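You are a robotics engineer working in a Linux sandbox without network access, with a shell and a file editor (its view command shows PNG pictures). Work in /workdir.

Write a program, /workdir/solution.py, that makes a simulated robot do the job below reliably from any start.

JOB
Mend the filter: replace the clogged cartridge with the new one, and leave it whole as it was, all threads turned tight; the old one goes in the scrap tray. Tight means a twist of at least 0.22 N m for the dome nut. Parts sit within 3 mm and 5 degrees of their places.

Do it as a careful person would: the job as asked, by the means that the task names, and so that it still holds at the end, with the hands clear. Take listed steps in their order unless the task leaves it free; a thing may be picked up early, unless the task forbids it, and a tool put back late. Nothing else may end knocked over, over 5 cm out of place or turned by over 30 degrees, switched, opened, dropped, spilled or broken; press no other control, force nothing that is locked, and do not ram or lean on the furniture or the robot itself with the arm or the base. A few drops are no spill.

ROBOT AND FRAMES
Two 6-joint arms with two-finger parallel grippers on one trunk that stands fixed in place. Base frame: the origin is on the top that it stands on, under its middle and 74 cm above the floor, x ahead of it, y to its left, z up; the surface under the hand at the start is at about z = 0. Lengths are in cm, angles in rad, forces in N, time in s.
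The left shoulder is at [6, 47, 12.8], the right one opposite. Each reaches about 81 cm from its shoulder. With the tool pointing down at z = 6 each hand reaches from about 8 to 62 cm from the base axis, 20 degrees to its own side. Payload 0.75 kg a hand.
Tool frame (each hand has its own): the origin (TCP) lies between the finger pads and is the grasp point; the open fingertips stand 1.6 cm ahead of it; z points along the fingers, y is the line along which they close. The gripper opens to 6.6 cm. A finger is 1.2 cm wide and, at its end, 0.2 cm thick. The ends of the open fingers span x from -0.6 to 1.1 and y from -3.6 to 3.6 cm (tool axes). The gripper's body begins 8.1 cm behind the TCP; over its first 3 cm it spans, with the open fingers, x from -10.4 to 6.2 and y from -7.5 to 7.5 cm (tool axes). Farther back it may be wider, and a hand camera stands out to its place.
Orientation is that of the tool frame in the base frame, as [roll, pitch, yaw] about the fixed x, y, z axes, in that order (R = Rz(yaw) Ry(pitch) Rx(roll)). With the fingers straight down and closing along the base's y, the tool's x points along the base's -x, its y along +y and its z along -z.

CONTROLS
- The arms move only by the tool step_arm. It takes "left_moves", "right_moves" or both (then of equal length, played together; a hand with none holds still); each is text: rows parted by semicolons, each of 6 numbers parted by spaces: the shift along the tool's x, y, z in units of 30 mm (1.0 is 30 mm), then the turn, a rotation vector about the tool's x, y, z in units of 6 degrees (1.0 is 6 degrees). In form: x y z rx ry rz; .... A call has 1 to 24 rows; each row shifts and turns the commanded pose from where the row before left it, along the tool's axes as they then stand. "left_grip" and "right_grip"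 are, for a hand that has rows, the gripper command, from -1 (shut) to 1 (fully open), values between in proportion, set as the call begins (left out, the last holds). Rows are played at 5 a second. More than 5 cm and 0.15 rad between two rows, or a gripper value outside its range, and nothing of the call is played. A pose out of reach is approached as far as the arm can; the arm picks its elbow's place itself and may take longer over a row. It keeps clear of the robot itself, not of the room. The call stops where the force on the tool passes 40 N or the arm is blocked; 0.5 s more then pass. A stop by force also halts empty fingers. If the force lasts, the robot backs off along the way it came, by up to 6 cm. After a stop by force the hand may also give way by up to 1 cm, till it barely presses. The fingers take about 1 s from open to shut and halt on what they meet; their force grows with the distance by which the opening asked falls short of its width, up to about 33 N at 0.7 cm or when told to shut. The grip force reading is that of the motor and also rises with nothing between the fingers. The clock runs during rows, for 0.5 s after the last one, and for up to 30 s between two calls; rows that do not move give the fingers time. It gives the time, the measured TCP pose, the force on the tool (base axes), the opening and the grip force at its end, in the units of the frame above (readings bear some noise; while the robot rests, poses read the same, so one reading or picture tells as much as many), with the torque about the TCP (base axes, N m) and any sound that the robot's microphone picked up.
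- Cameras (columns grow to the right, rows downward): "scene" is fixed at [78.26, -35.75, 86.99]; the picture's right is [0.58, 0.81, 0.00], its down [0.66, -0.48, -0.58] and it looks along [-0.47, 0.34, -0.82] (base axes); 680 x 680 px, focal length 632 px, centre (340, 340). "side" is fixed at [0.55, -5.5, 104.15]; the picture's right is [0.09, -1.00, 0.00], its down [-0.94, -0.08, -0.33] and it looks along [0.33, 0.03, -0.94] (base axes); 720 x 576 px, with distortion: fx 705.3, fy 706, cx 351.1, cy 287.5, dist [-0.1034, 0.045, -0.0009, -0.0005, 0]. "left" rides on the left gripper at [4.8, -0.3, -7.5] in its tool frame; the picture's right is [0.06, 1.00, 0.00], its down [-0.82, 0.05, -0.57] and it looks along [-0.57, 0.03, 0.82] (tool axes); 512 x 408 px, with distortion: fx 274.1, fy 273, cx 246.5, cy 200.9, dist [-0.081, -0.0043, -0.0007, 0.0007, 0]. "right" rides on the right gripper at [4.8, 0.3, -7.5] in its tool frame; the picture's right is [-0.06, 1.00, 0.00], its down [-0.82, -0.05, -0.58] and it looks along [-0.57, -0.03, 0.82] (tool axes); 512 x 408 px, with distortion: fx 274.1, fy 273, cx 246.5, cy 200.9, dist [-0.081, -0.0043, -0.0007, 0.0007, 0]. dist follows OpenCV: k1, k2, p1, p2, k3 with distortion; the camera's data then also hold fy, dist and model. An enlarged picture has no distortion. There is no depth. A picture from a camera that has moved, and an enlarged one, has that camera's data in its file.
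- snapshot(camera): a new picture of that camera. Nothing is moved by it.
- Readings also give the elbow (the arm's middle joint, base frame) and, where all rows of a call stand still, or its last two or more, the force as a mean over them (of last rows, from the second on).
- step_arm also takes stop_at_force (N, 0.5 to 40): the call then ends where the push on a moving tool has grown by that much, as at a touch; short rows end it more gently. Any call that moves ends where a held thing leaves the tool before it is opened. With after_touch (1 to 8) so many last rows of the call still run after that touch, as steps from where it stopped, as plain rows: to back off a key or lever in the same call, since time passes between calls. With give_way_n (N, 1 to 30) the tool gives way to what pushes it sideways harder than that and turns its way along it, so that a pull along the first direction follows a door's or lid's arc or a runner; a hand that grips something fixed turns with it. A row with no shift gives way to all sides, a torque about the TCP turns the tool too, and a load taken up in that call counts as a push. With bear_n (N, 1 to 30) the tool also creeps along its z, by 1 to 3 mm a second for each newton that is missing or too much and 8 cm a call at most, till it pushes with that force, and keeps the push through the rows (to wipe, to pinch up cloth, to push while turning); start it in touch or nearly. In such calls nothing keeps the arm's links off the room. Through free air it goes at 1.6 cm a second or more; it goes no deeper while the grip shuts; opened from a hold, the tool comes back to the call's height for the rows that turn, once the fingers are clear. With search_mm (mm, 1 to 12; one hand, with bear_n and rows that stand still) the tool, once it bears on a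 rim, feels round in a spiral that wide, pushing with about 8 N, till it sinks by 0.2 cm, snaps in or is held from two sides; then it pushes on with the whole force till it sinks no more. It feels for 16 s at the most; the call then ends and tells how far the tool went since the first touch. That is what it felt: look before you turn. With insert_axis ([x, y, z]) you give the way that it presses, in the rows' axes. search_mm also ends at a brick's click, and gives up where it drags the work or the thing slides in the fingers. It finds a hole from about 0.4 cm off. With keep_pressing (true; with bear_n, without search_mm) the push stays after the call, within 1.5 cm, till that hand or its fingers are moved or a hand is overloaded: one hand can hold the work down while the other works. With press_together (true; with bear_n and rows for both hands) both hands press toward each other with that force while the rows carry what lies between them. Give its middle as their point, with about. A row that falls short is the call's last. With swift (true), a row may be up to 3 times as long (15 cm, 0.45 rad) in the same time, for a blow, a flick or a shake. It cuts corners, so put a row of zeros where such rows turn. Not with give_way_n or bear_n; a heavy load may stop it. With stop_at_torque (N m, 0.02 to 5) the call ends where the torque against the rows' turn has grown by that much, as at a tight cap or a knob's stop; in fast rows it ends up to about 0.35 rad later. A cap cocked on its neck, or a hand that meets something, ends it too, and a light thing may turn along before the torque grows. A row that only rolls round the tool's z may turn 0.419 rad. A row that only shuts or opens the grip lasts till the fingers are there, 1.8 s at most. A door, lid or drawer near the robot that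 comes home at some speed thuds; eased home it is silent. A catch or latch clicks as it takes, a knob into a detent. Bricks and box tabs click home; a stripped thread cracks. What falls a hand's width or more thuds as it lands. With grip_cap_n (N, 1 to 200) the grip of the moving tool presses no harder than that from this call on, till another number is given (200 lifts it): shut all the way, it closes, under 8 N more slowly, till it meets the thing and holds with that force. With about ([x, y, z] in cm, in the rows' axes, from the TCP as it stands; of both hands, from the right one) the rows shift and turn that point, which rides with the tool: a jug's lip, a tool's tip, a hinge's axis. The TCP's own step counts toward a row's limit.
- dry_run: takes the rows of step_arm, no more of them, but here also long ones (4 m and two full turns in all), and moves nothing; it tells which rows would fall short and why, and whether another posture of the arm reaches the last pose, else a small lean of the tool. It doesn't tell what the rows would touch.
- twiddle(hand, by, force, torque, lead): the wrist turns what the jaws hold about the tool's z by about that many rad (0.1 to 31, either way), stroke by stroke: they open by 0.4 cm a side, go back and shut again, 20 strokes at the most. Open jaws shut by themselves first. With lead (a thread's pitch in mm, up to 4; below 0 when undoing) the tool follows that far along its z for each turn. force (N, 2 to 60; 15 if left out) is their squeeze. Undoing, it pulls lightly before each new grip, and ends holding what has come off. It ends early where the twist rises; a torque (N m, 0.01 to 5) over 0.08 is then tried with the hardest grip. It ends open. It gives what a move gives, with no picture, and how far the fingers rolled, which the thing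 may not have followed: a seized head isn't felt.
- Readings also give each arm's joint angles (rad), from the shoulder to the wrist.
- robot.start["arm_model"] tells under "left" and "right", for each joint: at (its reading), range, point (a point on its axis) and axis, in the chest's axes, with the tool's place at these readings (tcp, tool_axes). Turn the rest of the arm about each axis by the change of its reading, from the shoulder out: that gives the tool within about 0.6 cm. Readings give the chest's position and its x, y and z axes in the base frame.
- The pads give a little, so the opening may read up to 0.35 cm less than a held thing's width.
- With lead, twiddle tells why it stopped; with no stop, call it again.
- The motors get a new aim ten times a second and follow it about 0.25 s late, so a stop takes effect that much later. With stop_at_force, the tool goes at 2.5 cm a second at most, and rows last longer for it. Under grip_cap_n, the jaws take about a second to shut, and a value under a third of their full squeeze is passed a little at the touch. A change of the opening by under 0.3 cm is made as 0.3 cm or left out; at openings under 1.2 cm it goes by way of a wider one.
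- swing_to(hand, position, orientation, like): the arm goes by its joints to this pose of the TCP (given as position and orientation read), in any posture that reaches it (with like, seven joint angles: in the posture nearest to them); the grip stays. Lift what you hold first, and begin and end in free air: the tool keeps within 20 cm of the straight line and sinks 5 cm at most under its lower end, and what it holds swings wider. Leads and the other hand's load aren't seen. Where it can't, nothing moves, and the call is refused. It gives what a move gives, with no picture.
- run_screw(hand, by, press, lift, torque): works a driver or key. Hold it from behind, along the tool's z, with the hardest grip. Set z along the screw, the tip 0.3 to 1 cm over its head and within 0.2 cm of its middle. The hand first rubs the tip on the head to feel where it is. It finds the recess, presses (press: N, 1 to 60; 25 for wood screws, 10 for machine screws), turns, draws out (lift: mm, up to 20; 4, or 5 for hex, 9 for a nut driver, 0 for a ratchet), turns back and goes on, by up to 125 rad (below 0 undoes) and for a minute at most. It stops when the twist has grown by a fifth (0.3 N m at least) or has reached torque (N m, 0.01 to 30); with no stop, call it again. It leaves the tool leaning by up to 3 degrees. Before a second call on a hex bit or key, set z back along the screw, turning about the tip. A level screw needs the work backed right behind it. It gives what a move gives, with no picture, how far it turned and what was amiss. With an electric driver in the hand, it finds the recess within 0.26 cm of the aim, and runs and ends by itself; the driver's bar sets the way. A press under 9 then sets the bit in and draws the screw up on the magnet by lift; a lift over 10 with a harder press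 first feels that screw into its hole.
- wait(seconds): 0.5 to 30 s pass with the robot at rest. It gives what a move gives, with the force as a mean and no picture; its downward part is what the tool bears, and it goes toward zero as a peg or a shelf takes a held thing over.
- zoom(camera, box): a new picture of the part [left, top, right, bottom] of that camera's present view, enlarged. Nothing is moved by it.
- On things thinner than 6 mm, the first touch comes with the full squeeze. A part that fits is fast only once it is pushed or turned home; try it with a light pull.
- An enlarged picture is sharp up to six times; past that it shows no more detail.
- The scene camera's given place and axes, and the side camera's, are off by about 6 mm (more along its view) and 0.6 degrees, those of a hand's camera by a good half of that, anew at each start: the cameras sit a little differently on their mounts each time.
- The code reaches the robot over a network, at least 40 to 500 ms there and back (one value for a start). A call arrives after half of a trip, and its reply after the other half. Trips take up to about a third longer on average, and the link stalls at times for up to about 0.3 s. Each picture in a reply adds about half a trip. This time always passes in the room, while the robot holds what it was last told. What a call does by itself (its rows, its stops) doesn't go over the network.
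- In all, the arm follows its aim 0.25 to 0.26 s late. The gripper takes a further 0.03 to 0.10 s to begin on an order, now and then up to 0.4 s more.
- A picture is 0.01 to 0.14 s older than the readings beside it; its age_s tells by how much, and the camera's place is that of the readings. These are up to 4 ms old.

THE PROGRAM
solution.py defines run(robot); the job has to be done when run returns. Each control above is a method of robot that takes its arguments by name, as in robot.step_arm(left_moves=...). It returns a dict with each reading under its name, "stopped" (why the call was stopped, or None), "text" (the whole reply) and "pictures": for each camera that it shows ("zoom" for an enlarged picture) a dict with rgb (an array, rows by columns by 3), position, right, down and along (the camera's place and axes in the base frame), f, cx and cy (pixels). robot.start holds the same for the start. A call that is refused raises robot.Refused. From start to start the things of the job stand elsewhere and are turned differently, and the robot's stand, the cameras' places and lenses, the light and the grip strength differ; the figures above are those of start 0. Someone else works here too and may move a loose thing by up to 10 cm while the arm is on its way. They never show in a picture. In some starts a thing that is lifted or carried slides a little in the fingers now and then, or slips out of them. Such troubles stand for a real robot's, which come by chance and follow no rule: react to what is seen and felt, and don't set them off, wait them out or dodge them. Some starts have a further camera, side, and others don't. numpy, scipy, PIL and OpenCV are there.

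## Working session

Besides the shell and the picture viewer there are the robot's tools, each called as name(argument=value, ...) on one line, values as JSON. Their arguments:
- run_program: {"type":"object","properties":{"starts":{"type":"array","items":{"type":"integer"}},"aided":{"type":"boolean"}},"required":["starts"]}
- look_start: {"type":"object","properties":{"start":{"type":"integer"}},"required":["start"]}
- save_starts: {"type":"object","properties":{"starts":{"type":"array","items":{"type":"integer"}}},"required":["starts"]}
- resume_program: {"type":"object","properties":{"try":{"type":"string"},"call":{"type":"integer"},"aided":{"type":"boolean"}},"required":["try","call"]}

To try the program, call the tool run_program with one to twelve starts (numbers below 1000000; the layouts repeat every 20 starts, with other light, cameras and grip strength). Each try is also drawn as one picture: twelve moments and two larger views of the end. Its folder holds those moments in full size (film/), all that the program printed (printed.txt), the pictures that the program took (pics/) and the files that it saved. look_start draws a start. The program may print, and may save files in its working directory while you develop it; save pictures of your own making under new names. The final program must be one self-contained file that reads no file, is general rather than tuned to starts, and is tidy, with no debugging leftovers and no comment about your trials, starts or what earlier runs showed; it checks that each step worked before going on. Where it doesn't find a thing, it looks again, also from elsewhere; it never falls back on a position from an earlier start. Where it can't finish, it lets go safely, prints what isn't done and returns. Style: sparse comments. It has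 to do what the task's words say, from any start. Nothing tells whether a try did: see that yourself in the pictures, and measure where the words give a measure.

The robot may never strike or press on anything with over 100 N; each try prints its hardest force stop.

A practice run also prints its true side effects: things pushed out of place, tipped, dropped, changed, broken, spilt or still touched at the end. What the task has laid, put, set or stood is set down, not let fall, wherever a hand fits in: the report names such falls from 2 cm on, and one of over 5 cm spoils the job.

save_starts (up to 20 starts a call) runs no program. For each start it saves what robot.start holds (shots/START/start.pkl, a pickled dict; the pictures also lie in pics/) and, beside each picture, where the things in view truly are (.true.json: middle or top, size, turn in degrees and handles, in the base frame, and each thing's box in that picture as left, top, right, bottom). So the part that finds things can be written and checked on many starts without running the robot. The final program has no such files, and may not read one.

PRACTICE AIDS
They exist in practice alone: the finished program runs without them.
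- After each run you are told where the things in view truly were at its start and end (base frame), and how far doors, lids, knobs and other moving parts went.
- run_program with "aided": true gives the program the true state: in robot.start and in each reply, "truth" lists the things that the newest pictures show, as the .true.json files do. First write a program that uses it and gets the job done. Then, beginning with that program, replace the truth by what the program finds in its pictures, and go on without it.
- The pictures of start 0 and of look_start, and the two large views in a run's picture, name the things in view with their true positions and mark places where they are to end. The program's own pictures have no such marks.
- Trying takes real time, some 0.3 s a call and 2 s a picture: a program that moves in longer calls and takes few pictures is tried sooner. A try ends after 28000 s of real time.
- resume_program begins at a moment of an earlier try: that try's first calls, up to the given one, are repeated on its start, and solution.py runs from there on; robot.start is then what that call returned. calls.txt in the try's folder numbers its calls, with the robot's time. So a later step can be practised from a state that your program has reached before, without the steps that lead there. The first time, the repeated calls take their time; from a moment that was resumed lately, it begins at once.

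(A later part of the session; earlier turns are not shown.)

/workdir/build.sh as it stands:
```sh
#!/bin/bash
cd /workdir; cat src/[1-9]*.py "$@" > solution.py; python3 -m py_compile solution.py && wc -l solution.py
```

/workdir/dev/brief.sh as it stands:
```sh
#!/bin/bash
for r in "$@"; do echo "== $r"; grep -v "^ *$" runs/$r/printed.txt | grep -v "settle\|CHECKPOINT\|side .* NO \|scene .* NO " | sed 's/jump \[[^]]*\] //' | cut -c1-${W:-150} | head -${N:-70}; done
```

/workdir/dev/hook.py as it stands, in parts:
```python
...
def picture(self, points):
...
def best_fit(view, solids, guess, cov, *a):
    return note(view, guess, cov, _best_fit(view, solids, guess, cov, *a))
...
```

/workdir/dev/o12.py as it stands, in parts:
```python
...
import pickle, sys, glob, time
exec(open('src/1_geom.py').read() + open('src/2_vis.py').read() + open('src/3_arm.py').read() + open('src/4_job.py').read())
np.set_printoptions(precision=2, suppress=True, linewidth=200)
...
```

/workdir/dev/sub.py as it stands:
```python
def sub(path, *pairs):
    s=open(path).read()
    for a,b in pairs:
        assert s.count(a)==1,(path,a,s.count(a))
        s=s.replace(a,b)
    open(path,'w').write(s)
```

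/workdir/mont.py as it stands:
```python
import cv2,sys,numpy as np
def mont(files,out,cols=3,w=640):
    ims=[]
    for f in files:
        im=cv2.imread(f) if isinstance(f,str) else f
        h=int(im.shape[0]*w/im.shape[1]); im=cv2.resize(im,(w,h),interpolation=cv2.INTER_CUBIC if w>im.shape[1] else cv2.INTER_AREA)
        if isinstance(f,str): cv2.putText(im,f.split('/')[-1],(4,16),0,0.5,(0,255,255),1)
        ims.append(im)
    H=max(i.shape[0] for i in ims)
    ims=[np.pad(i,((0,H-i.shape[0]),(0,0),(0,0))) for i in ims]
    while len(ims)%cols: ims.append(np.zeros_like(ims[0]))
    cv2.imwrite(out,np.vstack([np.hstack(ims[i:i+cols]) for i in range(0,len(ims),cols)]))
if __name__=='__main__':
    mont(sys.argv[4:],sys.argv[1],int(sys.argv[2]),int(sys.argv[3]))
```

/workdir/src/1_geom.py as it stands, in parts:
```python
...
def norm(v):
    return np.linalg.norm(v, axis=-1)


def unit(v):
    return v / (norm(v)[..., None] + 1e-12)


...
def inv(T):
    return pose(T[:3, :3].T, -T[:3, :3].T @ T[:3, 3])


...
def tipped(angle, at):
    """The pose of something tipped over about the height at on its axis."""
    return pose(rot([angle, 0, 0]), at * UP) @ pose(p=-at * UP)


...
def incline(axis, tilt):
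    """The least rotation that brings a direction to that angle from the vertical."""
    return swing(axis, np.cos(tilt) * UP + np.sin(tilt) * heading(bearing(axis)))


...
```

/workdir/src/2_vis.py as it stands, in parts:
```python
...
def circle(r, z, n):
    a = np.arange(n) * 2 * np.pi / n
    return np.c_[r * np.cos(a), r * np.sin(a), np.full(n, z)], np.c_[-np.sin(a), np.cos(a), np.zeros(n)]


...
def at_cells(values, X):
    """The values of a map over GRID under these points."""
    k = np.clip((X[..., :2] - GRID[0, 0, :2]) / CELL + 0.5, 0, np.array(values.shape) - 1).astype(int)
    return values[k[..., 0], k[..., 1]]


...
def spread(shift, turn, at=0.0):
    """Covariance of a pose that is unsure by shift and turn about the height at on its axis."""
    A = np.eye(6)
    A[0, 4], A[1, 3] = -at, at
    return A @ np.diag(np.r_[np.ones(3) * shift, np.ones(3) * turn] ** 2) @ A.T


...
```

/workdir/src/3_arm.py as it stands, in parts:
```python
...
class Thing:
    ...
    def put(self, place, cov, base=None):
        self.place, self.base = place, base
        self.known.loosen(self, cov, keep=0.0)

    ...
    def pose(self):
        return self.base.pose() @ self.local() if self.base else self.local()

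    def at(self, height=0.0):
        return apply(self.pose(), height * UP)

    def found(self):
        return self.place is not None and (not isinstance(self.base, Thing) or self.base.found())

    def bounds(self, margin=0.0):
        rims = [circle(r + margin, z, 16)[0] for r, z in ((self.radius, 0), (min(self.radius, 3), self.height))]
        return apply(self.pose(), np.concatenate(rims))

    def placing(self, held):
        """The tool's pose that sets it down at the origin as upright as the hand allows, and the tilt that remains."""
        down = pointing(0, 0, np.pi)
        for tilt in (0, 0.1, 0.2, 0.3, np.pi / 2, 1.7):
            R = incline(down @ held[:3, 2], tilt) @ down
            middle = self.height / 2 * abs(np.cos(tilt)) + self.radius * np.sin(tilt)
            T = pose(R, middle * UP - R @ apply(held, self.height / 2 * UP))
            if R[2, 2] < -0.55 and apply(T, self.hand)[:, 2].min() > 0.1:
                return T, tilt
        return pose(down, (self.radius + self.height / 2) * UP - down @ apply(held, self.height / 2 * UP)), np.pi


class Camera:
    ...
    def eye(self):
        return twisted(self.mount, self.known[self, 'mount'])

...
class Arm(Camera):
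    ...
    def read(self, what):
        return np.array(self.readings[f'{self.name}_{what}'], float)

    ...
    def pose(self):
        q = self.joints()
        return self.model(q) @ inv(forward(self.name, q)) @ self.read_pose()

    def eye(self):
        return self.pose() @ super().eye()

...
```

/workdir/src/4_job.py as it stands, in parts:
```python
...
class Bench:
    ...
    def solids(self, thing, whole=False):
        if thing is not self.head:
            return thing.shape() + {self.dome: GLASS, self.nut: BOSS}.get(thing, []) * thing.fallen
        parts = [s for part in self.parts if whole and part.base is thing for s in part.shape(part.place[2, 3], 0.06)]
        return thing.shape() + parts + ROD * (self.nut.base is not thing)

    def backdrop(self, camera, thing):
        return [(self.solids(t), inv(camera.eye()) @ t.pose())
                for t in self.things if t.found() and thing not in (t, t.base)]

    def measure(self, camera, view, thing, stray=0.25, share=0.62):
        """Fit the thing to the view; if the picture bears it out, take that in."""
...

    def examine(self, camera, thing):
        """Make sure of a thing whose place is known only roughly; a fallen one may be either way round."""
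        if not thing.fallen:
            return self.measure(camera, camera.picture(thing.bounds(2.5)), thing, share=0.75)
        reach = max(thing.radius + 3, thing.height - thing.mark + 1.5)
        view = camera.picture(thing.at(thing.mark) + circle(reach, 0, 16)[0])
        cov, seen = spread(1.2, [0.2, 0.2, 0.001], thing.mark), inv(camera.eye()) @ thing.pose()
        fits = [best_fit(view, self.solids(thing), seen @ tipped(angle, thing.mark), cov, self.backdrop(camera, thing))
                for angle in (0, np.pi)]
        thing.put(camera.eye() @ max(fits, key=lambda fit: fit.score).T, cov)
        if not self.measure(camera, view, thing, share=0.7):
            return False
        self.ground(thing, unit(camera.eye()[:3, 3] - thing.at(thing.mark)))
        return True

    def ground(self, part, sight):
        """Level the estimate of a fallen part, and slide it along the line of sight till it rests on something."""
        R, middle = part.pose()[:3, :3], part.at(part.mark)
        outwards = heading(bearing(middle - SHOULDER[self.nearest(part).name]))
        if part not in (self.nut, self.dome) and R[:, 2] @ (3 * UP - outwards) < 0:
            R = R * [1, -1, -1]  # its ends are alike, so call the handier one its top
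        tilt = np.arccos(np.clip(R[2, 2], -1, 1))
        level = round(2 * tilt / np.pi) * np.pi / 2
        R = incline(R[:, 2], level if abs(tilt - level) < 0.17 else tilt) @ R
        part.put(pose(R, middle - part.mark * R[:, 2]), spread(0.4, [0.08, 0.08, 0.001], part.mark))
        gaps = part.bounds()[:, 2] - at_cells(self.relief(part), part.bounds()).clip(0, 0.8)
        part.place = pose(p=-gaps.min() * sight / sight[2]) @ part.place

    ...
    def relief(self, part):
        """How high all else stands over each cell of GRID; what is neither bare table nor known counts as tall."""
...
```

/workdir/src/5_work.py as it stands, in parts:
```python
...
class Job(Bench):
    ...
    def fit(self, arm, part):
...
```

```bash
cd /workdir; W=130 N=75 dev/brief.sh 033_start110; W=150 N=50 dev/brief.sh 034_start107
```

```text
== 033_start110
/workdir/runs/030_start110/dropped.pkl
STEP park dome nut t 312.9 call 157
  t313 v5 f14 side clogged cartridge ok 0.95/267 at [ 53.03 -10.89   1.35] tilt 90.0  
  t313 v14 f41 side pressure disc ok 0.97/146 at [20.5  -1.56  0.34] tilt 179.7  
  t313 v21 f62 side dome nut ok 0.86/171 at [ 8.34 21.21  0.64] tilt 179.3  
  t313 v24 f68 scene new cartridge ok 0.74/96 at [-3.38 -4.95  9.09] tilt 140.4  
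  t313 v26 f74 scene dome ok 0.80/156 at [29.63 32.63  4.35] tilt 25.0  
  t357 v27 f77 left dome nut ok 0.92/179 at [ 9.44 22.39  2.19] tilt 168.8  
  t360 v28 f80 left dome nut ok 0.89/174 at [ 9.48 22.41  2.13] tilt 169.9  
  GRIP left z [-0.57 -0.33 -0.75] y [ 0.5  -0.87  0.  ] q [-0.86  0.05  2.53 -0.92  0.97  2.45] hold [0.  0.  0.4] lam 2.24 tilt 1
  t370 v29 f81 left dome nut ok 0.80/96 at [ 9.62 22.19  1.1 ] tilt 177.8  
  t374 v30 f82 left dome nut ok 0.76/148 at [ 9.56 22.15  0.91] tilt 178.7  
  t378 v31 f83 left dome nut ok 0.87/155 at [ 9.57 22.21  0.86] tilt 179.7  
  t384 v32 f84 left dome nut NO 0.84/115 at [ 9.72 22.25  2.95] tilt 179.9  [-0.14  0.07  0.6 ]
  t384 v32 f85 left dome nut ok 0.98/63 at [10.31 22.82  4.26] tilt 179.7  [-0.68 -0.13 -0.84]
  t394 v33 f86 left dome nut ok 0.95/119 at [ 7.51 18.06  5.6 ] tilt 127.8  [-0.19 -0.03  0.56]
  t404 v34 f87 left dome nut ok 0.93/128 at [ 6.96 17.87  1.64] tilt 90.6  
  t412 v35 f90 left dome nut ok 0.93/118 at [ 6.97 17.67  2.09] tilt 89.9  
  t415 v36 f93 left dome nut ok 0.92/121 at [ 6.93 17.86  2.38] tilt 90.9  
  GRIP left z [-0.75 -0.05 -0.66] y [ 0.06 -1.    0.01] q [-1.03  0.31  2.19 -0.79  1.24  2.56] hold [0.  0.  1.1] lam 0.72 tilt 0
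  t425 v37 f94 left dome nut ok 0.96/43 at [ 7.01 17.69  1.71] tilt 90.6  
  t427 v38 f95 left dome nut ok 0.85/126 at [ 7.02 17.69  1.71] tilt 88.8  
  t431 v39 f96 left dome nut ok 0.85/117 at [ 7.   17.68  1.68] tilt 88.7  
  t436 v40 f97 left dome nut ok 0.86/89 at [ 6.96 17.65  3.78] tilt 88.5  [-0.6   0.02  1.76]
  t446 v41 f98 left dome nut ok 0.91/96 at [ 7.24 17.79  5.66] tilt 5.6  [-0.59  0.01  1.74]
  t456 v42 f99 left dome nut ok 0.99/137 at [ 6.75 17.94  0.75] tilt 0.0  
DONE park dome nut local [ 6.75 17.94 -0.  ] true rel 
STEP park dome t 456.0 call 239
  t463 v43 f102 left dome NO 0.52/224 at [32.85 32.51  6.93] tilt 12.9  
  t463 v45 f105 left dome NO 0.45/212 at [33.49 31.37  4.8 ] tilt 1.0  
  t463 v46 f108 left dome NO 0.94/15 at [21.27 -2.03  5.97] tilt 4.3  
  t463 v47 f111 left dome NO 0.61/131 at [35.12 34.89 -2.2 ] tilt 171.4  
  t463 v48 f114 left dome ok 0.71/264 at [46.65 12.86 -2.42] tilt 41.1  
  t472 v49 f117 left dome NO 0.67/111 at [38.2  19.23  5.53] tilt 26.6  
  t472 v51 f120 left dome NO 0.53/219 at [59.35 30.7   2.96] tilt 38.5  
  t472 v52 f123 left dome NO 0.48/177 at [59.88 35.37  3.94] tilt 45.0  
  t472 v53 f126 left dome ok 0.93/74 at [35.46 37.34  3.16] tilt 89.6  
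Setback: there is no room to grip the dome.
  t484 v54 f129 left dome ok 0.97/215 at [35.51 37.39  3.08] tilt 89.6  
  t487 v55 f132 left dome ok 0.97/212 at [35.53 37.5   3.1 ] tilt 89.3  
Setback: there is no room to grip the dome.
  t492 v56 f135 left dome ok 0.97/213 at [35.52 37.46  3.09] tilt 89.7  
  t494 v57 f138 left dome ok 0.97/209 at [35.52 37.47  3.09] tilt 89.5  
Setback: there is no room to grip the dome.
  t500 v58 f141 left dome ok 0.97/213 at [35.53 37.49  3.09] tilt 89.6  
  t502 v59 f144 left dome ok 0.97/213 at [35.51 37.49  3.08] tilt 89.4  
Setback: there is no room to grip the dome.
  t508 v60 f147 left dome ok 0.96/211 at [35.5  37.49  3.08] tilt 89.5  
  t510 v61 f150 left dome ok 0.97/216 at [35.52 37.46  3.08] tilt 89.7  
Setback: there is no room to grip the dome.
  t516 v62 f153 left dome ok 0.97/211 at [35.49 37.48  3.09] tilt 89.5  
  t518 v63 f156 left dome ok 0.97/214 at [35.5  37.5   3.09] tilt 89.5  
Setback: there is no room to grip the dome.
  t524 v64 f159 left dome ok 0.96/211 at [35.52 37.48  3.09] tilt 89.6  
  t526 v65 f162 left dome ok 0.98/210 at [35.51 37.48  3.06] tilt 89.5  
Setback: there is no room to grip the dome.
  t532 v66 f165 left dome ok 0.97/208 at [35.5  37.5   3.08] tilt 89.5  
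  t534 v67 f168 left dome ok 0.96/211 at [35.51 37.48  3.07] tilt 89.6  
Setback: there is no room to grip the dome.
  t540 v68 f171 left dome ok 0.97/214 at [35.53 37.47  3.11] tilt 89.5  
  t543 v69 f174 left dome ok 0.97/213 at [35.52 37.47  3.09] tilt 89.5  
Setback: there is no room to grip the dome.
  t548 v70 f177 left dome ok 0.97/213 at [35.51 37.46  3.09] tilt 89.6  
  t551 v71 f180 left dome ok 0.97/212 at [35.51 37.48  3.1 ] tilt 89.5  
Setback: there is no room to grip the dome.
  t556 v72 f183 left dome ok 0.98/214 at [35.54 37.46  3.08] tilt 89.6  
  t560 v73 f186 left dome ok 0.97/210 at [35.51 37.49  3.1 ] tilt 89.5  
Setback: there is no room to grip the dome.
  t565 v74 f189 left dome ok 0.96/207 at [35.55 37.47  3.06] tilt 89.5  
  t568 v75 f192 left dome ok 0.97/208 at [35.55 37.49  3.11] tilt 89.3  
Setback: there is no room to grip the dome.
Given up: too many setbacks with the dome.
STEP park new cartridge t 567.9 call 319
  t581 v76 f195 right new cartridge NO 0.45/87 at [-1.52 -0.32  3.43] tilt 169.2  
  t581 v78 f198 right new cartridge NO 0.61/166 at [8.82 8.02 2.67] tilt 170.1  
== 034_start107
/workdir/runs/030_start107/dropped.pkl
STEP park dome nut t 347.2 call 164
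  t347 v5 f14 side clogged cartridge ok 0.91/245 at [11.16 -3.96  2.11] tilt 90.2 true [12.2, -4.7, 1.9] 90 -124.0 
  t347 v10 f29 side new cartridge ok 0.95/261 at [19.22 30.31  2.33] tilt 90.3 true [20.2, 29.7, 1.9] 90 -129.0 
  t347 v11 f32 side pressure disc ok 0.99/150 at [21.97 14.91  1.03] tilt 179.7 true [23.1, 14.2, 0.6] 0 -52.0 
  t347 v13 f38 side dome ok 0.99/187 at [17.95  2.15  5.41] tilt 0.7 true [18.8, 1.8, 5.4] 0 -89.0 
  t347 v26 f74 scene dome nut ok 0.89/131 at [34.87 15.23  1.32] tilt 18.4 true [33.6, 14.4, 1.0] 19 43.0 
  t397 v27 f77 left dome nut ok 0.98/136 at [33.59 14.48  0.98] tilt 13.1 true [33.6, 14.4, 1.0] 19 43.0 
  t400 v28 f80 left dome nut ok 0.98/137 at [33.59 14.47  1.02] tilt 10.8 true [33.6, 14.4, 1.0] 19 43.0 
  GRIP left z [ 0.19 -0.59 -0.79] y [-0.94 -0.33  0.02] q [-0.71  0.2   2.25 -1.29  0.34 -1.45] hold [0.  0.  1.1] lam 0.48 tilt 0 1.2s
  t422 v29 f81 left dome nut ok 0.88/128 at [33.65 14.56  1.33] tilt 14.7 true [33.6, 14.4, 1.0] 19 43.0 
  t425 v30 f82 left dome nut ok 0.98/133 at [33.63 14.56  1.17] tilt 15.3 true [33.6, 14.4, 1.0] 19 43.0 
  t432 v31 f83 left dome nut ok 0.88/120 at [33.63 14.56  1.11] tilt 15.3 true [33.6, 14.4, 1.0] 19 43.0 
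  t437 v32 f84 left dome nut NO 0.79/84 at [33.39 14.84  2.85] tilt 14.8 true [33.3, 14.7, 2.7] 18 43.0 [-0.4  -0.01  1.84]
  t437 v32 f85 left dome nut ok 0.79/85 at [33.4  14.82  2.72] tilt 15.0 true [33.3, 14.7, 2.7] 18 43.0 [-0.47 -0.01  1.95]
  t459 v33 f86 left dome nut ok 0.87/93 at [33.   31.82  5.34] tilt 0.3 true [33.1, 31.8, 5.3] 4 106.0 [-0.46  0.01  1.95]
  t471 v34 f87 left dome nut ok 0.86/119 at [33.28 31.87  0.75] tilt 0.0 true [33.3, 31.8, 0.8] 0 105.0 
DONE park dome nut local [33.28 31.87 -0.  ] true rel [-4.4 26.2 -7.2]
STEP park dome t 471.1 call 224
  t479 v35 f90 left dome ok 0.85/364 at [18.81  1.61  5.28] tilt 1.3 true [18.8, 1.8, 5.4] 0 -89.0 
  t483 v36 f93 left dome ok 0.71/302 at [18.3   0.79  6.33] tilt 13.9 true [18.8, 1.8, 5.4] 0 -89.0 
  GRIP left z [-0.08 -0.81 -0.59] y [-0.99  0.02  0.1 ] q [-1.12  0.19  2.19 -1.79  0.44 -1.11] hold [0. 0. 7.] lam 0.72 tilt 0 1.4s
  t504 v37 f94 left dome ok 0.86/284 at [18.5   0.85  5.32] tilt 11.6 true [18.8, 1.8, 5.4] 0 -89.0 
  t508 v38 f95 left dome ok 0.89/293 at [18.52  0.82  5.41] tilt 12.1 true [18.8, 1.8, 5.4] 0 -89.0 
  t515 v39 f96 left dome ok 0.94/347 at [18.79  1.67  5.27] tilt 1.4 true [18.8, 1.8, 5.4] 0 -89.0 
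Setback: the dome has moved.
  t536 v40 f99 left dome ok 0.90/385 at [18.48  1.17  5.25] tilt 7.3 true [18.8, 1.8, 5.4] 0 -89.0 
  t539 v41 f102 left dome ok 0.88/378 at [18.48  1.17  5.32] tilt 7.2 true [18.8, 1.8, 5.4] 0 -89.0 
  GRIP left z [-0.27 -0.72 -0.64] y [-0.94  0.35  0.  ] q [-1.05  0.27  2.04 -1.33  0.66 -1.22] hold [-0.  0.  7.] lam 0.88 tilt 0 1.3s
  t560 v42 f103 left dome ok 0.92/294 at [18.64  1.37  5.34] tilt 3.9 true [18.8, 1.8, 5.4] 0 -89.0 
  t564 v43 f104 left dome ok 0.94/397 at [18.67  1.51  5.33] tilt 1.4 true [18.8, 1.8, 5.4] 0 -89.0 
  t572 v44 f105 left dome ok 0.96/362 at [18.7   1.54  5.31] tilt 1.0 true [18.8, 1.8, 5.4] 0 -89.0 
  t580 v45 f106 left dome ok 0.91/419 at [18.58  1.92  7.07] tilt 0.3 true [18.7, 2.1, 7.1] 0 -88.0 [-5.26 -0.02  5.2 ]
  t601 v46 f107 left dome NO 0.84/397 at [39.18 21.72  9.82] tilt 0.2 true [39.3, 21.9, 9.9] 0 5.0 [-5.26 -0.02  5.2 ]
  t601 v46 f108 left dome ok 0.84/396 at [39.18 21.71  9.82] tilt 0.2 true [39.3, 21.9, 9.9] 0 5.0 [-5.26 -0.01  5.2 ]
  t617 v47 f109 left dome ok 0.93/310 at [39.13 22.    5.35] tilt 0.0 true [39.2, 22.1, 5.4] 0 5.0 
DONE park dome local [39.13 22.   -0.  ] true rel [ 1.5 16.5 -2.6]
STEP park new cartridge t 616.9 call 283
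  t624 v48 f112 left new cartridge ok 0.99/228 at [20.1  29.57  1.99] tilt 90.2 true [20.2, 29.7, 1.9] 90 -129.0 
  t628 v49 f115 left new cartridge ok 1.00/239 at [20.07 29.54  1.95] tilt 90.4 true [20.2, 29.7, 1.9] 90 -129.0 
  GRIP left z [-0.48  0.39 -0.78] y [0.63 0.78 0.  ] q [-0.82  0.27  2.13 -0.09  1.41 -0.1 ] hold [0.  0.  5.3] lam 2.24 tilt 1.5707963267948966 0.8s
  t643 v50 f116 left new cartridge ok 0.99/239 at [20.1  29.51  1.9 ] tilt 89.9 true [20.2, 29.7, 1.9] 90 -129.0 
  t646 v51 f117 left new cartridge ok 1.00/225 at [20.11 29.52  1.9 ] tilt 89.8 true [20.2, 29.7, 1.9] 90 -129.0 
  t656 v52 f118 left new cartridge ok 0.99/210 at [20.14 29.51  1.89] tilt 90.0 true [20.2, 29.7, 1.9] 90 -129.0 
  t662 v53 f119 left new cartridge ok 0.90/177 at [19.98 29.63  3.71] tilt 89.2 true [20.0, 29.8, 3.7] 89 -128.0 [-4.02  0.05 -2.32]
  t673 v54 f120 left new cartridge ok 0.98/194 at [35.05 39.69  6.44] tilt 90.4 true [35.1, 39.9, 6.5] 90 167.0 [-4.01  0.03 -2.33]
  t687 v55 f121 left new cartridge ok 1.00/228 at [35.47 39.95  1.88] tilt 89.9 true [35.7, 40.1, 1.9] 90 169.0 
  t695 v56 f124 left new cartridge ok 0.99/239 at [35.54 39.95  1.96] tilt 90.0 true [35.7, 40.1, 1.9] 90 169.0 
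  t699 v57 f127 left new cartridge ok 1.00/242 at [35.53 39.97  1.95] tilt 90.0 true [35.7, 40.1, 1.9] 90 169.0 
  GRIP left z [-0.23 -0.32 -0.92] y [ 0.97 -0.19 -0.17] q [-0.01  0.2   2.09 -0.37  1.11  1.93] hold [-0. -0.  4.] lam 1.20 tilt 0.3 0.7s
```

```bash
cd /workdir; python3 - <<'E'
import sys; sys.path.insert(0,'dev')
from sub import sub
sub('src/4_job.py',
('''        if not self.measure(camera, view, thing, share=0.7):
            return False
        self.ground(''','''        askew = abs(thing.pose()[2, 2]) * norm(thing.pose()[:2, 2])
        if not self.measure(camera, view, thing, share=0.72 + 0.4 * askew):
            return False
        self.ground('''),
('''        tilt = np.arccos(np.clip(R[2, 2], -1, 1))
        level = round(2 * tilt / np.pi) * np.pi / 2
        R = incline(R[:, 2], level if abs(tilt - level) < 0.17 else tilt) @ R
        part.put(pose(R, middle - part.mark * R[:, 2]), spread(0.4, [0.08, 0.08, 0.001], part.mark))
        gaps = part.bounds()[:, 2] - at_cells(self.relief(part), part.bounds()).clip(0, 0.8)
''','''        relief, tilt = self.relief(part), np.arccos(np.clip(R[2, 2], -1, 1))
        level, alone = round(2 * tilt / np.pi) * np.pi / 2, not at_cells(relief, part.bounds(0.5)).any()
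        R = incline(R[:, 2], level if alone or abs(tilt - level) < 0.12 else tilt) @ R
        lean = 0.01 if alone and abs(R[2, 2]) > 0.5 else 0.08
        part.put(pose(R, middle - part.mark * R[:, 2]), spread(0.4, [lean, lean, 0.001], part.mark))
        gaps = part.bounds()[:, 2] - at_cells(relief, part.bounds()).clip(0, 0.8)
'''))
sub('src/3_arm.py',("(0, 0.1, 0.2, 0.3, np.pi / 2, 1.7)","(0, 0.1, 0.2, np.pi / 2, 1.7)"))
E
./build.sh dev/hook.py dev/full.py dev/x3.py; python3 -c "import solution"
```

```text
1589 solution.py
```

resume_program(try="030_start104", call=171, aided=true)

```text
start 104: the program ran to its end; ended at 950 s after 294 calls; force stops 0; side effects: none; picture: runs/035_start104/film.png
truly, at the start (base frame, cm): filter head middle [36.7, 3.1, 8.0], turned -76.0 degrees; new cartridge middle [32.9, 20.2, 4.0], turned -99.0 degrees; pressure disc middle [36.7, 3.1, 13.4], turned -76.0 degrees; filter dome middle [36.7, 3.1, 9.4], turned -76.0 degrees; dome nut middle [36.7, 3.1, 15.4], turned -76.0 degrees; clogged cartridge middle [36.7, 3.1, 8.8], turned -76.0 degrees; scrap top [31.9, -23.0, 0.4], turned -93.0 degrees; scrap tray middle [31.9, -23.0, 1.8], turned -93.0 degrees; filter leaflet middle [59.6, 29.0, 13.3], turned -92.0 degrees
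truly, at the end (base frame, cm): 
   4.  ] tilt 0.0  
DONE park clogged cartridge local [  8.85 -17.67   0.  ] true rel 
                                                                                                                                                                                                                                                                                                                                                                                                                                                                                                                                                                                                                                                                                                                                                                                                                                                                                                                                                                                                                                                                                                                                                                                                                                                                                                                                                                                                                                                                                                                                                                                                                                                                                                                                                                                                                                                                                                                                                                                                                                                                                                                                                                                                                                                                                                                                                                    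                                                                                                                            
END t 949.4
```

resume_program(try="030_start102", call=161, aided=true)

```text
start 102: the program ran to its end; ended at 1343 s after 632 calls; force stops 0; side effects: none; picture: runs/036_start102/film.png
truly, at the start (base frame, cm): filter head middle [29.3, 1.9, 8.0], turned -89.0 degrees; new cartridge middle [26.6, 25.5, 4.0], turned -94.0 degrees; pressure disc middle [29.3, 1.9, 13.4], turned -89.0 degrees; filter dome middle [29.3, 1.9, 9.4], turned -89.0 degrees; dome nut middle [29.3, 1.9, 15.4], turned -89.0 degrees; clogged cartridge middle [29.3, 1.9, 8.8], turned -89.0 degrees; scrap top [29.6, -16.9, 0.4], turned -83.0 degrees; scrap tray middle [29.6, -16.9, 1.8], turned -83.0 degrees; filter leaflet middle [51.1, 30.9, 13.3], turned -84.0 degrees
truly, at the end (base frame, cm): 
  4.  ] tilt 0.0  
DONE park clogged cartridge local [  6.94 -17.82   0.  ] true rel 
                                                                                                                                                                                                                                                                                                                                                                                                                                                                                                                                                                                                                                                                                                                                                                                                                                                                                                                                                                                                                                                                                                                                                                                                                                                                                                                                                                                                     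                                                                                                                                                                                                                                                                                                                                                                                                                                                                                                                                                                                                                                                                                                                                                                                                                                                                                                                                                                                                                                                                                           
END t 1342.4
```

resume_program(try="030_start113", call=159, aided=true)

```text
start 113: the program ran to its end; ended at 807 s after 248 calls; force stops 0; side effects: none; picture: runs/037_start113/film.png
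truly, at the start (base frame, cm): filter head middle [19.8, 1.5, 8.0], turned -82.0 degrees; new cartridge middle [15.6, 27.1, 4.0], turned -105.0 degrees; pressure disc middle [19.8, 1.5, 13.4], turned -82.0 degrees; filter dome middle [19.8, 1.5, 9.4], turned -82.0 degrees; dome nut middle [19.8, 1.5, 15.4], turned -82.0 degrees; clogged cartridge middle [19.8, 1.5, 8.8], turned -82.0 degrees; scrap top [21.7, -20.6, 0.4], turned -112.0 degrees; filter leaflet middle [40.7, 35.2, 13.3], turned -86.0 degrees; scrap tray middle [21.7, -20.6, 1.8], turned -112.0 degrees
truly, at the end (base frame, cm): filter head middle [19.8, 1.5, 8.0], turned -82.0 degrees; new cartridge middle [12.6, 16.1, 4.0], turned 145.0 degrees; pressure disc middle [41.4, -36.2, 0.6], turned -133.0 degrees; filter dome middle [40.8, -6.2, 5.4], turned -132.0 degrees; dome nut middle [33.2, 9.7, 0.8], turned -140.0 degrees; clogged cartridge middle [44.9, -22.2, 4.0], turned -173.0 degrees; scrap top [21.7, -20.6, 0.4], turned -112.0 degrees; scrap tray middle [21.7, -20.6, 1.8], turned -112.0 degrees; filter leaflet middle [40.8, 35.3, 13.3], turned -86.0 degrees
truly, parts that move: brown mailer left inner wall turns from 90 (shut) to 0 (open) degrees: 0 at the start, 0 to 0 on the way, 0 at the end

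DONE park clogged cartridge local [ 45.07 -21.93  -0.  ] true rel [ 25.1 -23.7  -4. ]
                                                                                                                                                                                                                                                                                                                                                                                                                                                                                                                                                                                                                                                                                                                                                                                                                                                                                                                                                                                                                                                                                                                                                                                                                                                                                                                                                                                                                                                                                                                                                                                                                                                                                                                                                                                                                                                                                                                                                                                                                                                                                                                                                                                                                                                                                                                                                                                                          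                                                                                      
END t 806.7
```

```bash
cd /workdir; for r in 035_start104 036_start102 037_start113; do echo == $r; grep -E "STEP|GRIP|Setback|Given|DONE|SOUND|STOPPED|(side|scene) .* ok " runs/$r/printed.txt | sed 's/jump \[[^]]*\] //; s/ y \[[^]]*\] q \[[^]]*\]//' | cut -c1-125 | uniq -c | cut -c6-; done
```

```text
== 035_start104
 1 STEP park dome nut t 374.9 call 171
 1   t375 v5 f14 side clogged cartridge ok 1.00/279 at [ 55.12 -44.55   1.68] tilt 89.8 true [55.0, -45.0, 1.9] 90 170.0 
 1   t375 v10 f29 side new cartridge ok 0.99/254 at [ 9.86 13.32  1.68] tilt 89.8 true [9.8, 13.1, 1.9] 90 -106.0 
 1   t375 v11 f32 side pressure disc ok 0.96/153 at [ 12.73 -19.98   1.06] tilt 0.1 true [12.7, -20.5, 0.6] 180 0.0 
 1   t375 v13 f38 side dome ok 0.93/473 at [18.41 -7.49  5.17] tilt 0.3 true [18.7, -8.1, 5.4] 0 -61.0 
 1   t375 v18 f53 side dome nut ok 0.91/107 at [ 8.97 16.21  1.82] tilt 89.3 true [32.3, 12.0, 1.0] 19 3.0 
 1 Setback: there is no room to grip the dome nut.
 1   GRIP left z [-0.25 -0.09 -0.96] hold [-0.   0.   1.1] lam 0.40 tilt 0 1.2s
 1 DONE park dome nut local [19.11 21.62  0.  ] true rel [-17.8  18.5  -7.2]
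 1 STEP park dome t 494.3 call 232
 1 Setback: the dome is not where it seemed to be.
 1   t520 v42 f102 side dome ok 0.88/449 at [18.04 -7.22  5.1 ] tilt 0.5 true [18.7, -8.1, 5.4] 0 -61.0 
 2 Setback: the dome is not where it seemed to be.
 1   GRIP right z [-0.77  0.07 -0.64] hold [0. 0. 7.] lam 0.88 tilt 0 1.4s
 1 DONE park dome local [45.13 -9.85 -0.01] true rel [  8.1 -13.2  -2.6]
 1 STEP park new cartridge t 740.0 call 368
 1   GRIP left z [ 0.55 -0.16 -0.82] hold [0.  0.  5.3] lam 0.96 tilt 0 0.7s
 1 DONE park new cartridge local [35.15 29.87 -0.  ] true rel [-1.8 26.6 -4. ]
 1 STEP park pressure disc t 824.9 call 405
 1   GRIP right z [ 0.46  0.27 -0.85] hold [0.   0.   1.05] lam 0.56 tilt 0 1.1s
 1 DONE park pressure disc local [ 53.15 -38.03  -0.  ] true rel 
 1 STEP park clogged cartridge t 886.2 call 436
 1   GRIP right z [ 0.1   0.56 -0.82] hold [0.  0.  5.3] lam 0.96 tilt 0 0.7s
 1 DONE park clogged cartridge local [  8.85 -17.67   0.  ] true rel 
== 036_start102
 1 STEP park dome nut t 327.3 call 161
 1   t327 v17 f50 side pressure disc ok 0.97/147 at [ 42.45 -34.32   0.69] tilt 179.5 true [43.5, -33.5, 0.6] 0 -61.0 
 1   t327 v18 f53 side dome ok 0.95/181 at [  9.08 -16.9    4.77] tilt 0.9 true [9.6, -16.3, 5.4] 0 -69.0 
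 1   t327 v19 f56 side dome nut ok 0.92/138 at [25.75 13.85  0.78] tilt 0.9 true [26.9, 15.1, 0.8] 0 24.0 
 1   t327 v25 f71 scene clogged cartridge ok 0.88/256 at [ 9.59 10.28  1.22] tilt 90.7 true [38.7, -30.6, 1.9] 90 137.0 
 1   GRIP left z [ 0.34 -0.41 -0.85] hold [ 0.  -0.   1.1] lam 0.56 tilt 0 1.1s
 1 DONE park dome nut local [25.01 25.69 -0.  ] true rel [-4.  23.6 -7.2]
 1 STEP park dome t 433.3 call 222
 1 Setback: the dome is not where it seemed to be.
 1   t462 v63 f168 side dome ok 0.89/244 at [ 11.07 -14.56   0.95] tilt 101.4 true [9.6, -16.3, 5.4] 0 -69.0 
 1 Setback: the dome is not where it seemed to be.
 1 Setback: the dome is nowhere to be seen.
 1   t717 v199 f525 side dome ok 0.95/180 at [  9.06 -16.92   4.8 ] tilt 0.9 true [9.6, -16.3, 5.4] 0 -69.0 
 2 Setback: the dome is not where it seemed to be.
 1   t866 v290 f747 scene dome ok 0.91/150 at [  8.79 -17.28   5.48] tilt 2.3 true [9.6, -16.3, 5.4] 0 -69.0 
 1 Setback: the dome is not where it seemed to be.
 1   t896 v306 f786 scene dome ok 0.90/148 at [  8.04 -18.05   5.52] tilt 2.9 true [9.6, -16.3, 5.4] 0 -69.0 
 1 Setback: the dome is not where it seemed to be.
 1   t927 v323 f828 scene dome ok 0.89/145 at [  7.39 -18.76   5.8 ] tilt 3.3 true [9.6, -16.3, 5.4] 0 -69.0 
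 1   GRIP right z [-0.44  0.63 -0.64] hold [0. 0. 7.] lam 0.88 tilt 0 1.4s
 1 DONE park dome local [ 51.13 -17.78   0.  ] true rel [ 22.3 -19.7  -2.6]
 1 STEP park new cartridge t 1015.1 call 594
12 Setback: there is no room to grip the new cartridge.
 1 Given up: too many setbacks with the new cartridge.
 1 STEP park pressure disc t 1131.0 call 666
 1   GRIP right z [ 0.52 -0.09 -0.85] hold [ 0.   -0.    1.05] lam 0.56 tilt 0 1.0s
 1 DONE park pressure disc local [ 45.24 -36.03   0.01] true rel [ 16.5 -37.9  -7.4]
 1 STEP park clogged cartridge t 1204.1 call 713
 1 Setback: the clogged cartridge is not where it seemed to be.
 1   GRIP right z [ 0.27  0.5  -0.82] hold [0.  0.  5.3] lam 0.96 tilt 0 0.7s
 1 DONE park clogged cartridge local [  6.94 -17.82   0.  ] true rel 
== 037_start113
 1 STEP park dome nut t 335.7 call 159
 1   t336 v3 f8 side clogged cartridge ok 0.97/257 at [ 41.34 -29.39   3.02] tilt 90.5 true [44.8, -35.6, 1.9] 90 -73.0 
 1   t336 v12 f35 side pressure disc ok 0.99/145 at [ 44.49 -25.46   0.57] tilt 179.9 true [46.9, -30.1, 0.6] 0 -134.0 
 1   t336 v34 f98 scene new cartridge ok 0.99/274 at [11.19 20.81  1.92] tilt 90.5 true [12.3, 21.9, 1.9] 90 -52.0 
 1   t336 v35 f101 scene dome ok 0.90/177 at [ 47.92 -16.91   4.97] tilt 0.6 true [48.7, -16.3, 5.4] 0 -121.0 
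 1   t336 v36 f104 scene dome nut ok 0.86/44 at [ 36.44 -33.66   0.58] tilt 55.7 true [16.8, 17.2, 0.8] 0 34.0 
 1 Setback: the dome nut is not where it seemed to be.
 1   t425 v68 f188 scene dome nut ok 0.97/143 at [15.07 16.42  0.77] tilt 0.7 true [16.8, 17.2, 0.8] 0 34.0 
 1   GRIP left z [-0.41  0.34 -0.85] hold [-0.  -0.   1.1] lam 0.56 tilt 0 1.1s
 1 DONE park dome nut local [33.13  9.88  0.  ] true rel [13.4  8.2 -7.2]
 1 STEP park dome t 506.7 call 264
 1   GRIP right z [ 0.59  0.49 -0.64] hold [0. 0. 7.] lam 0.88 tilt 0 1.2s
 1 DONE park dome local [41.06 -5.81 -0.01] true rel [21.  -7.7 -2.6]
 1 STEP park new cartridge t 606.1 call 303
 1   GRIP left z [-0.31 -0.43 -0.85] hold [ 0.  -0.   5.3] lam 1.04 tilt 0.1 0.9s
 1 DONE park new cartridge local [12.59 16.31  0.  ] true rel [-7.2 14.6 -4. ]
 1 STEP park pressure disc t 670.3 call 333
 1   GRIP right z [ 0.53  0.   -0.85] hold [0.   0.   1.05] lam 0.56 tilt 0 1.3s
 1 DONE park pressure disc local [ 41.52 -35.88   0.  ] true rel [ 21.6 -37.7  -7.4]
 1 STEP park clogged cartridge t 739.6 call 374
 1   GRIP right z [ 0.52  0.27 -0.81] hold [0.  0.  5.3] lam 0.96 tilt 0 0.7s
 1 DONE park clogged cartridge local [ 45.07 -21.93  -0.  ] true rel [ 25.1 -23.7  -4. ]
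```

```bash
cd /workdir; grep -A3 "STEP park dome t" runs/035_start104/printed.txt runs/036_start102/printed.txt | cut -c1-170; grep -A1 "dome ok 0.95/180\|dome ok 0.91/150" runs/036_start102/printed.txt | cut -c1-150; f1=$(grep -A3 "STEP park dome t" runs/035_start104/printed.txt | grep -o " f[0-9]* " | head -1 | tr -d ' f'); f2=$(grep -A3 "STEP park dome t" runs/036_start102/printed.txt | grep -o " f[0-9]* " | head -1 | tr -d ' f'); python3 dev/show.py a36 3 420 035_start104 f$((f1-2))-$f1 036_start102 f$((f2-2))-$f2
```

```text
runs/035_start104/printed.txt:STEP park dome t 494.3 call 232
runs/035_start104/printed.txt-CHECKPOINT park_dome call 232 t 494.3
runs/035_start104/printed.txt-  t506 v34 f84 right dome NO 0.72/309 jump [ 0. -0. -0.] at [18.68 -8.03  6.47] tilt 3.7 true [18.7, -8.1, 5.4] 0 -61.0 
runs/035_start104/printed.txt-  t506 v36 f87 right dome NO 0.65/68 jump [0. 0. 0.] at [ 15.62 -21.96  -5.84] tilt 140.4 true [18.7, -8.1, 5.4] 0 -61.0 
--
runs/036_start102/printed.txt:STEP park dome t 433.3 call 222
runs/036_start102/printed.txt-CHECKPOINT park_dome call 222 t 433.3
runs/036_start102/printed.txt-  t444 v42 f111 right dome ok 0.74/281 jump [-0.   -0.1   0.06] at [  9.09 -15.32   5.91] tilt 10.1 true [9.6, -16.3, 5.4] 0 -69.0 
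runs/036_start102/printed.txt-  t448 v43 f114 right dome NO 0.70/234 jump [-0. -0. -0.] at [  8.83 -15.65   6.52] tilt 7.3 true [9.6, -16.3, 5.4] 0 -69.0 
  t717 v199 f525 side dome ok 0.95/180 jump [ 0.04  0.04 -0.08] at [  9.06 -16.92   4.8 ] tilt 0.9 true [9.6, -16.3, 5.4] 0 -69.0 
  t724 v201 f528 right dome NO 0.71/302 jump [-0. -0.  0.] at [  9.   -16.07   5.82] tilt 1.1 true [9.6, -16.3, 5.4] 0 -69.0 
--
  t866 v290 f747 scene dome ok 0.91/150 jump [-2.48 -2.32 -2.37] at [  8.79 -17.28   5.48] tilt 2.3 true [9.6, -16.3, 5.4] 0 -69.0 
  t883 v291 f750 right dome NO 0.75/322 jump [-0.  0. -0.] at [  8.78 -16.52  -0.04] tilt 5.7 true [9.6, -16.3, 5.4] 0 -69.0 
```

View /workdir/my/a36.png

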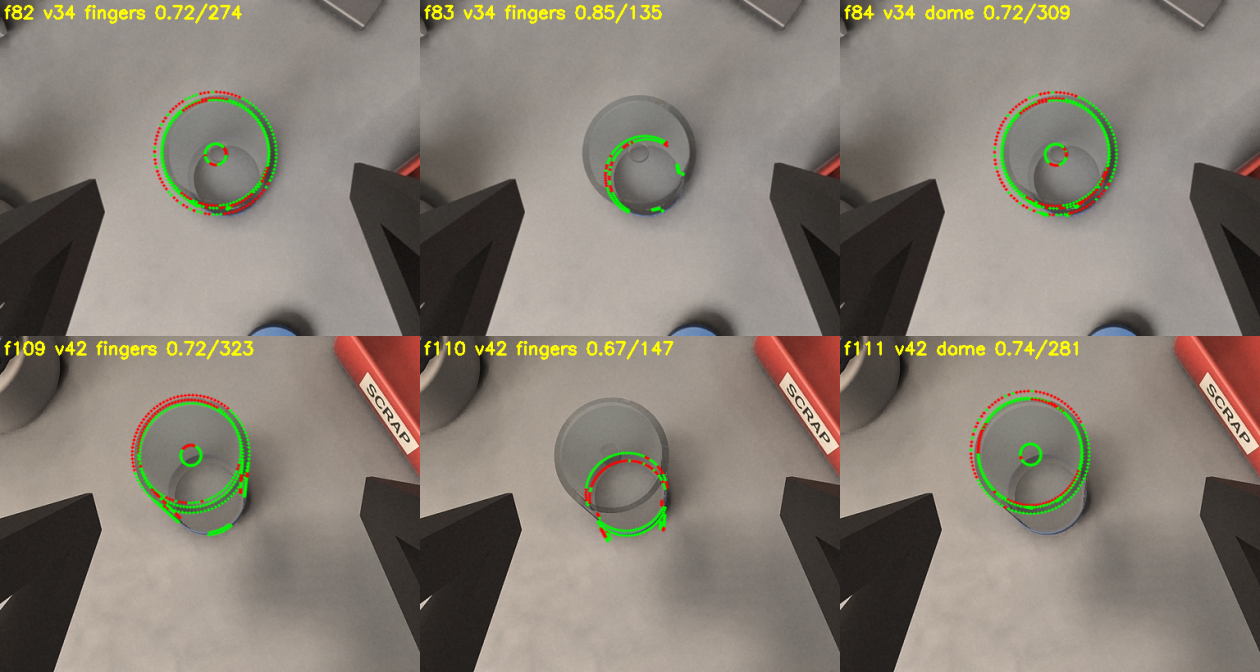

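```bash
cd /workdir; python3 - <<'E'
import sys; sys.path.insert(0,'dev')
from sub import sub
s=open('src/4_job.py').read()
a=s.index("    def examine(self"); b=s.index("    def ground(self")
s=s[:a]+'''    def examine(self, camera, thing):
        """Make sure of a thing whose place is known only roughly; a fallen one may be either way round."""
        if not thing.fallen:
            return self.measure(camera, camera.picture(thing.bounds(2.5)), thing, share=0.75)
        reach = max(thing.radius + 3, thing.height - thing.mark + 1.5)
        view = camera.picture(np.r_[thing.bounds(2), thing.at(thing.mark) + circle(reach, 0, 16)[0]])
        if abs(thing.pose()[2, 2]) < 0.7:
            pivot, rise, lean = thing.mark, 1.0, 0.2
        else:
            pivot, rise, lean = thing.height / 2, 0.3, 0.2 if thing.height < 2 else 0.015
        cov, seen = spread([1.2, 1.2, rise], [lean, lean, 0.001], pivot), inv(camera.eye()) @ thing.pose()
        fits = [best_fit(view, self.solids(thing), seen @ tipped(angle, pivot), cov, self.backdrop(camera, thing))
                for angle in (0, np.pi)]
        thing.put(camera.eye() @ max(fits, key=lambda fit: fit.score).T, cov / 4)
        askew = abs(thing.pose()[2, 2]) * norm(thing.pose()[:2, 2])
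        if not self.measure(camera, view, thing, share=0.72 + 0.4 * askew):
            return False
        self.ground(thing, unit(camera.eye()[:3, 3] - thing.at(thing.mark)))
        return all(norm(thing.at(thing.mark) - part.at(part.mark)) > 2.5
                   for part in self.parts if part.found() and part is not thing)

'''+s[b:]
open('src/4_job.py','w').write(s)
E
sed -i "s/^ORDER.*/ORDER = ['dome', 'old', 'new']/" dev/x3.py
./build.sh dev/hook.py dev/full.py dev/x3.py; python3 -c "import solution"
```

```text
1594 solution.py
```

resume_program(try="030_start102", call=161, aided=true)

```text
start 102: the program ran to its end; ended at 3123 s after 1646 calls; force stops 0; side effects: none; picture: runs/038_start102/film.png
truly, at the start (base frame, cm): filter head middle [29.3, 1.9, 8.0], turned -89.0 degrees; new cartridge middle [26.6, 25.5, 4.0], turned -94.0 degrees; pressure disc middle [29.3, 1.9, 13.4], turned -89.0 degrees; filter dome middle [29.3, 1.9, 9.4], turned -89.0 degrees; dome nut middle [29.3, 1.9, 15.4], turned -89.0 degrees; clogged cartridge middle [29.3, 1.9, 8.8], turned -89.0 degrees; scrap top [29.6, -16.9, 0.4], turned -83.0 degrees; scrap tray middle [29.6, -16.9, 1.8], turned -83.0 degrees; filter leaflet middle [51.1, 30.9, 13.3], turned -84.0 degrees
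truly, at the end (base frame, cm): 
.69   4.  ] tilt 0.0  
DONE park new cartridge local [  6.9  -17.69   0.  ] true rel 
                                                                                                                                                                                                                                                                                                                                                                                                                                                                                                                                                                                                                                                                                                                                                                                                                                                                                                                                                                                                                                                                                                                                                                                                                                                                                                                                                                                                                                                                                                                                                                                                                                                                                                                                                                                                                                                                                                                                                                                                                                                                                                                                                                                                                                                                                                                                                                     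                                                                                                                           
END t 3122.7
```

```bash
cd /workdir; r=$(ls runs | tail -1); grep -E "STEP|GRIP|Setback|Given|DONE|SOUND|STOPPED|right dome|(side|scene) .* ok " runs/$r/printed.txt | sed 's/jump \[[^]]*\] //; s/ y \[[^]]*\] q \[[^]]*\]//' | cut -c1-125 | uniq -c | cut -c6- | head -50
```

```text
 1 STEP park dome t 327.3 call 161
 1   t327 v17 f50 side pressure disc ok 0.97/146 at [ 42.48 -34.31   0.64] tilt 179.6 true [43.5, -33.5, 0.6] 0 -61.0 
 1   t327 v18 f53 side dome ok 0.96/183 at [  8.89 -17.11   5.14] tilt 0.3 true [9.6, -16.3, 5.4] 0 -69.0 
 1   t327 v19 f56 side dome nut ok 0.93/140 at [25.81 13.93  0.76] tilt 0.9 true [26.9, 15.1, 0.8] 0 24.0 
 1   t327 v26 f74 scene clogged cartridge ok 0.90/260 at [ 9.58 10.27  1.23] tilt 90.7 true [38.7, -30.6, 1.9] 90 137.0 
 1   t382 v35 f101 right dome ok 0.90/401 at [  8.98 -16.1    5.41] tilt 0.1 true [9.6, -16.3, 5.4] 0 -69.0 
 1   t385 v36 f104 right dome ok 0.85/365 at [  9.   -16.07   5.37] tilt 0.5 true [9.6, -16.3, 5.4] 0 -69.0 
 1   GRIP right z [-0.5   0.59 -0.64] hold [0. 0. 7.] lam 0.88 tilt 0 1.3s
 1   t404 v37 f105 right dome ok 0.98/420 at [  9.15 -16.14   5.34] tilt 0.4 true [9.6, -16.3, 5.4] 0 -69.0 
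 1   t406 v38 f106 right dome ok 0.94/403 at [  9.14 -16.15   5.33] tilt 0.5 true [9.6, -16.3, 5.4] 0 -69.0 
 1   t412 v39 f107 right dome ok 0.93/362 at [  9.12 -16.16   5.32] tilt 0.5 true [9.6, -16.3, 5.4] 0 -69.0 
 1   t417 v40 f108 right dome ok 0.92/437 at [  9.01 -16.25   7.06] tilt 1.3 true [9.5, -16.4, 7.1] 1 -69.0 [-5.24 -0.09  5.45]
 1   t436 v41 f109 right dome NO 0.83/395 at [ 50.96 -17.98   9.89] tilt 0.2 true [51.6, -18.0, 9.9] 0 173.0 [-5.24 -0.09  5.45]
 1   t436 v41 f110 right dome ok 0.83/395 at [ 50.96 -17.98   9.89] tilt 0.2 true [51.6, -18.0, 9.9] 0 173.0 [-5.23 -0.09  5.45]
 1   t450 v42 f111 right dome ok 0.90/300 at [ 51.27 -17.88   5.35] tilt 0.0 true [51.9, -17.9, 5.4] 0 173.0 
 1 DONE park dome local [ 51.27 -17.88   0.  ] true rel [ 22.5 -19.8  -2.6]
 1 STEP park clogged cartridge t 449.6 call 227
 1   GRIP left z [-0.78 -0.19 -0.6 ] hold [0.  0.  5.3] lam 0.64 tilt 0 0.7s
 1 Setback: the clogged cartridge is not where it was thought to be.
 1   t491 v70 f186 scene clogged cartridge ok 0.90/261 at [ 9.58 10.27  1.23] tilt 90.7 true [38.7, -30.6, 1.9] 90 137.0 
 1   GRIP left z [-0.78 -0.19 -0.6 ] hold [0.  0.  5.3] lam 0.64 tilt 0 0.7s
 1 Setback: the clogged cartridge is not where it was thought to be.
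 1   t574 v105 f284 scene clogged cartridge ok 0.90/260 at [ 9.58 10.26  1.24] tilt 89.3 true [38.7, -30.6, 1.9] 90 137.0 
 1   GRIP left z [-0.78 -0.19 -0.6 ] hold [0.  0.  5.3] lam 0.64 tilt 0 0.6s
 1 Setback: the clogged cartridge is not where it was thought to be.
 1   t656 v140 f382 scene clogged cartridge ok 0.90/260 at [ 9.57 10.26  1.25] tilt 90.7 true [38.7, -30.6, 1.9] 90 137.0 
 1   GRIP left z [-0.78 -0.19 -0.6 ] hold [0.  0.  5.3] lam 0.64 tilt 0 0.7s
 1 Setback: the clogged cartridge is not where it was thought to be.
 1   t743 v176 f481 scene clogged cartridge ok 0.89/258 at [ 9.57 10.25  1.25] tilt 90.7 true [38.7, -30.6, 1.9] 90 137.0 
 1   GRIP left z [-0.78 -0.19 -0.6 ] hold [0.  0.  5.3] lam 0.64 tilt 0 0.8s
 1 Setback: the clogged cartridge is not where it was thought to be.
 1   t833 v210 f576 scene clogged cartridge ok 0.89/259 at [ 9.58 10.26  1.24] tilt 89.4 true [38.7, -30.6, 1.9] 90 137.0 
 1   GRIP left z [-0.78 -0.19 -0.6 ] hold [0.  0.  5.3] lam 0.64 tilt 0 0.7s
 1 Setback: the clogged cartridge is not where it was thought to be.
 1   t918 v244 f671 scene clogged cartridge ok 0.89/259 at [ 9.57 10.25  1.25] tilt 90.7 true [38.7, -30.6, 1.9] 90 137.0 
 1   GRIP left z [-0.78 -0.19 -0.6 ] hold [0.  0.  5.3] lam 0.64 tilt 0 0.6s
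 1 Setback: the clogged cartridge is not where it was thought to be.
 1   t1000 v278 f766 scene clogged cartridge ok 0.89/259 at [ 9.57 10.25  1.25] tilt 90.7 true [38.7, -30.6, 1.9] 90 137.0 
 1   GRIP left z [-0.78 -0.19 -0.6 ] hold [0.  0.  5.3] lam 0.64 tilt 0 0.7s
 1 Setback: the clogged cartridge is not where it was thought to be.
 1   t1082 v312 f861 scene clogged cartridge ok 0.90/261 at [ 9.57 10.25  1.25] tilt 89.3 true [38.7, -30.6, 1.9] 90 137.0 
 1   GRIP left z [-0.78 -0.19 -0.6 ] hold [0.  0.  5.3] lam 0.64 tilt 0 0.6s
 1 Setback: the clogged cartridge is not where it was thought to be.
 1   t1165 v346 f956 scene clogged cartridge ok 0.90/260 at [ 9.57 10.25  1.26] tilt 89.3 true [38.7, -30.6, 1.9] 90 137.0 
 1   GRIP left z [-0.78 -0.19 -0.6 ] hold [0.  0.  5.3] lam 0.64 tilt 0 0.6s
 1 Setback: the clogged cartridge is not where it was thought to be.
 1   t1254 v381 f1052 scene clogged cartridge ok 0.90/260 at [ 9.57 10.25  1.25] tilt 89.3 true [38.7, -30.6, 1.9] 90 137.0 
 1   GRIP left z [-0.78 -0.19 -0.6 ] hold [0.  0.  5.3] lam 0.64 tilt 0 0.8s
 1 Setback: the clogged cartridge is not where it was thought to be.
 1   t1343 v415 f1147 scene clogged cartridge ok 0.90/260 at [ 9.57 10.25  1.25] tilt 90.7 true [38.7, -30.6, 1.9] 90 137.0 
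```

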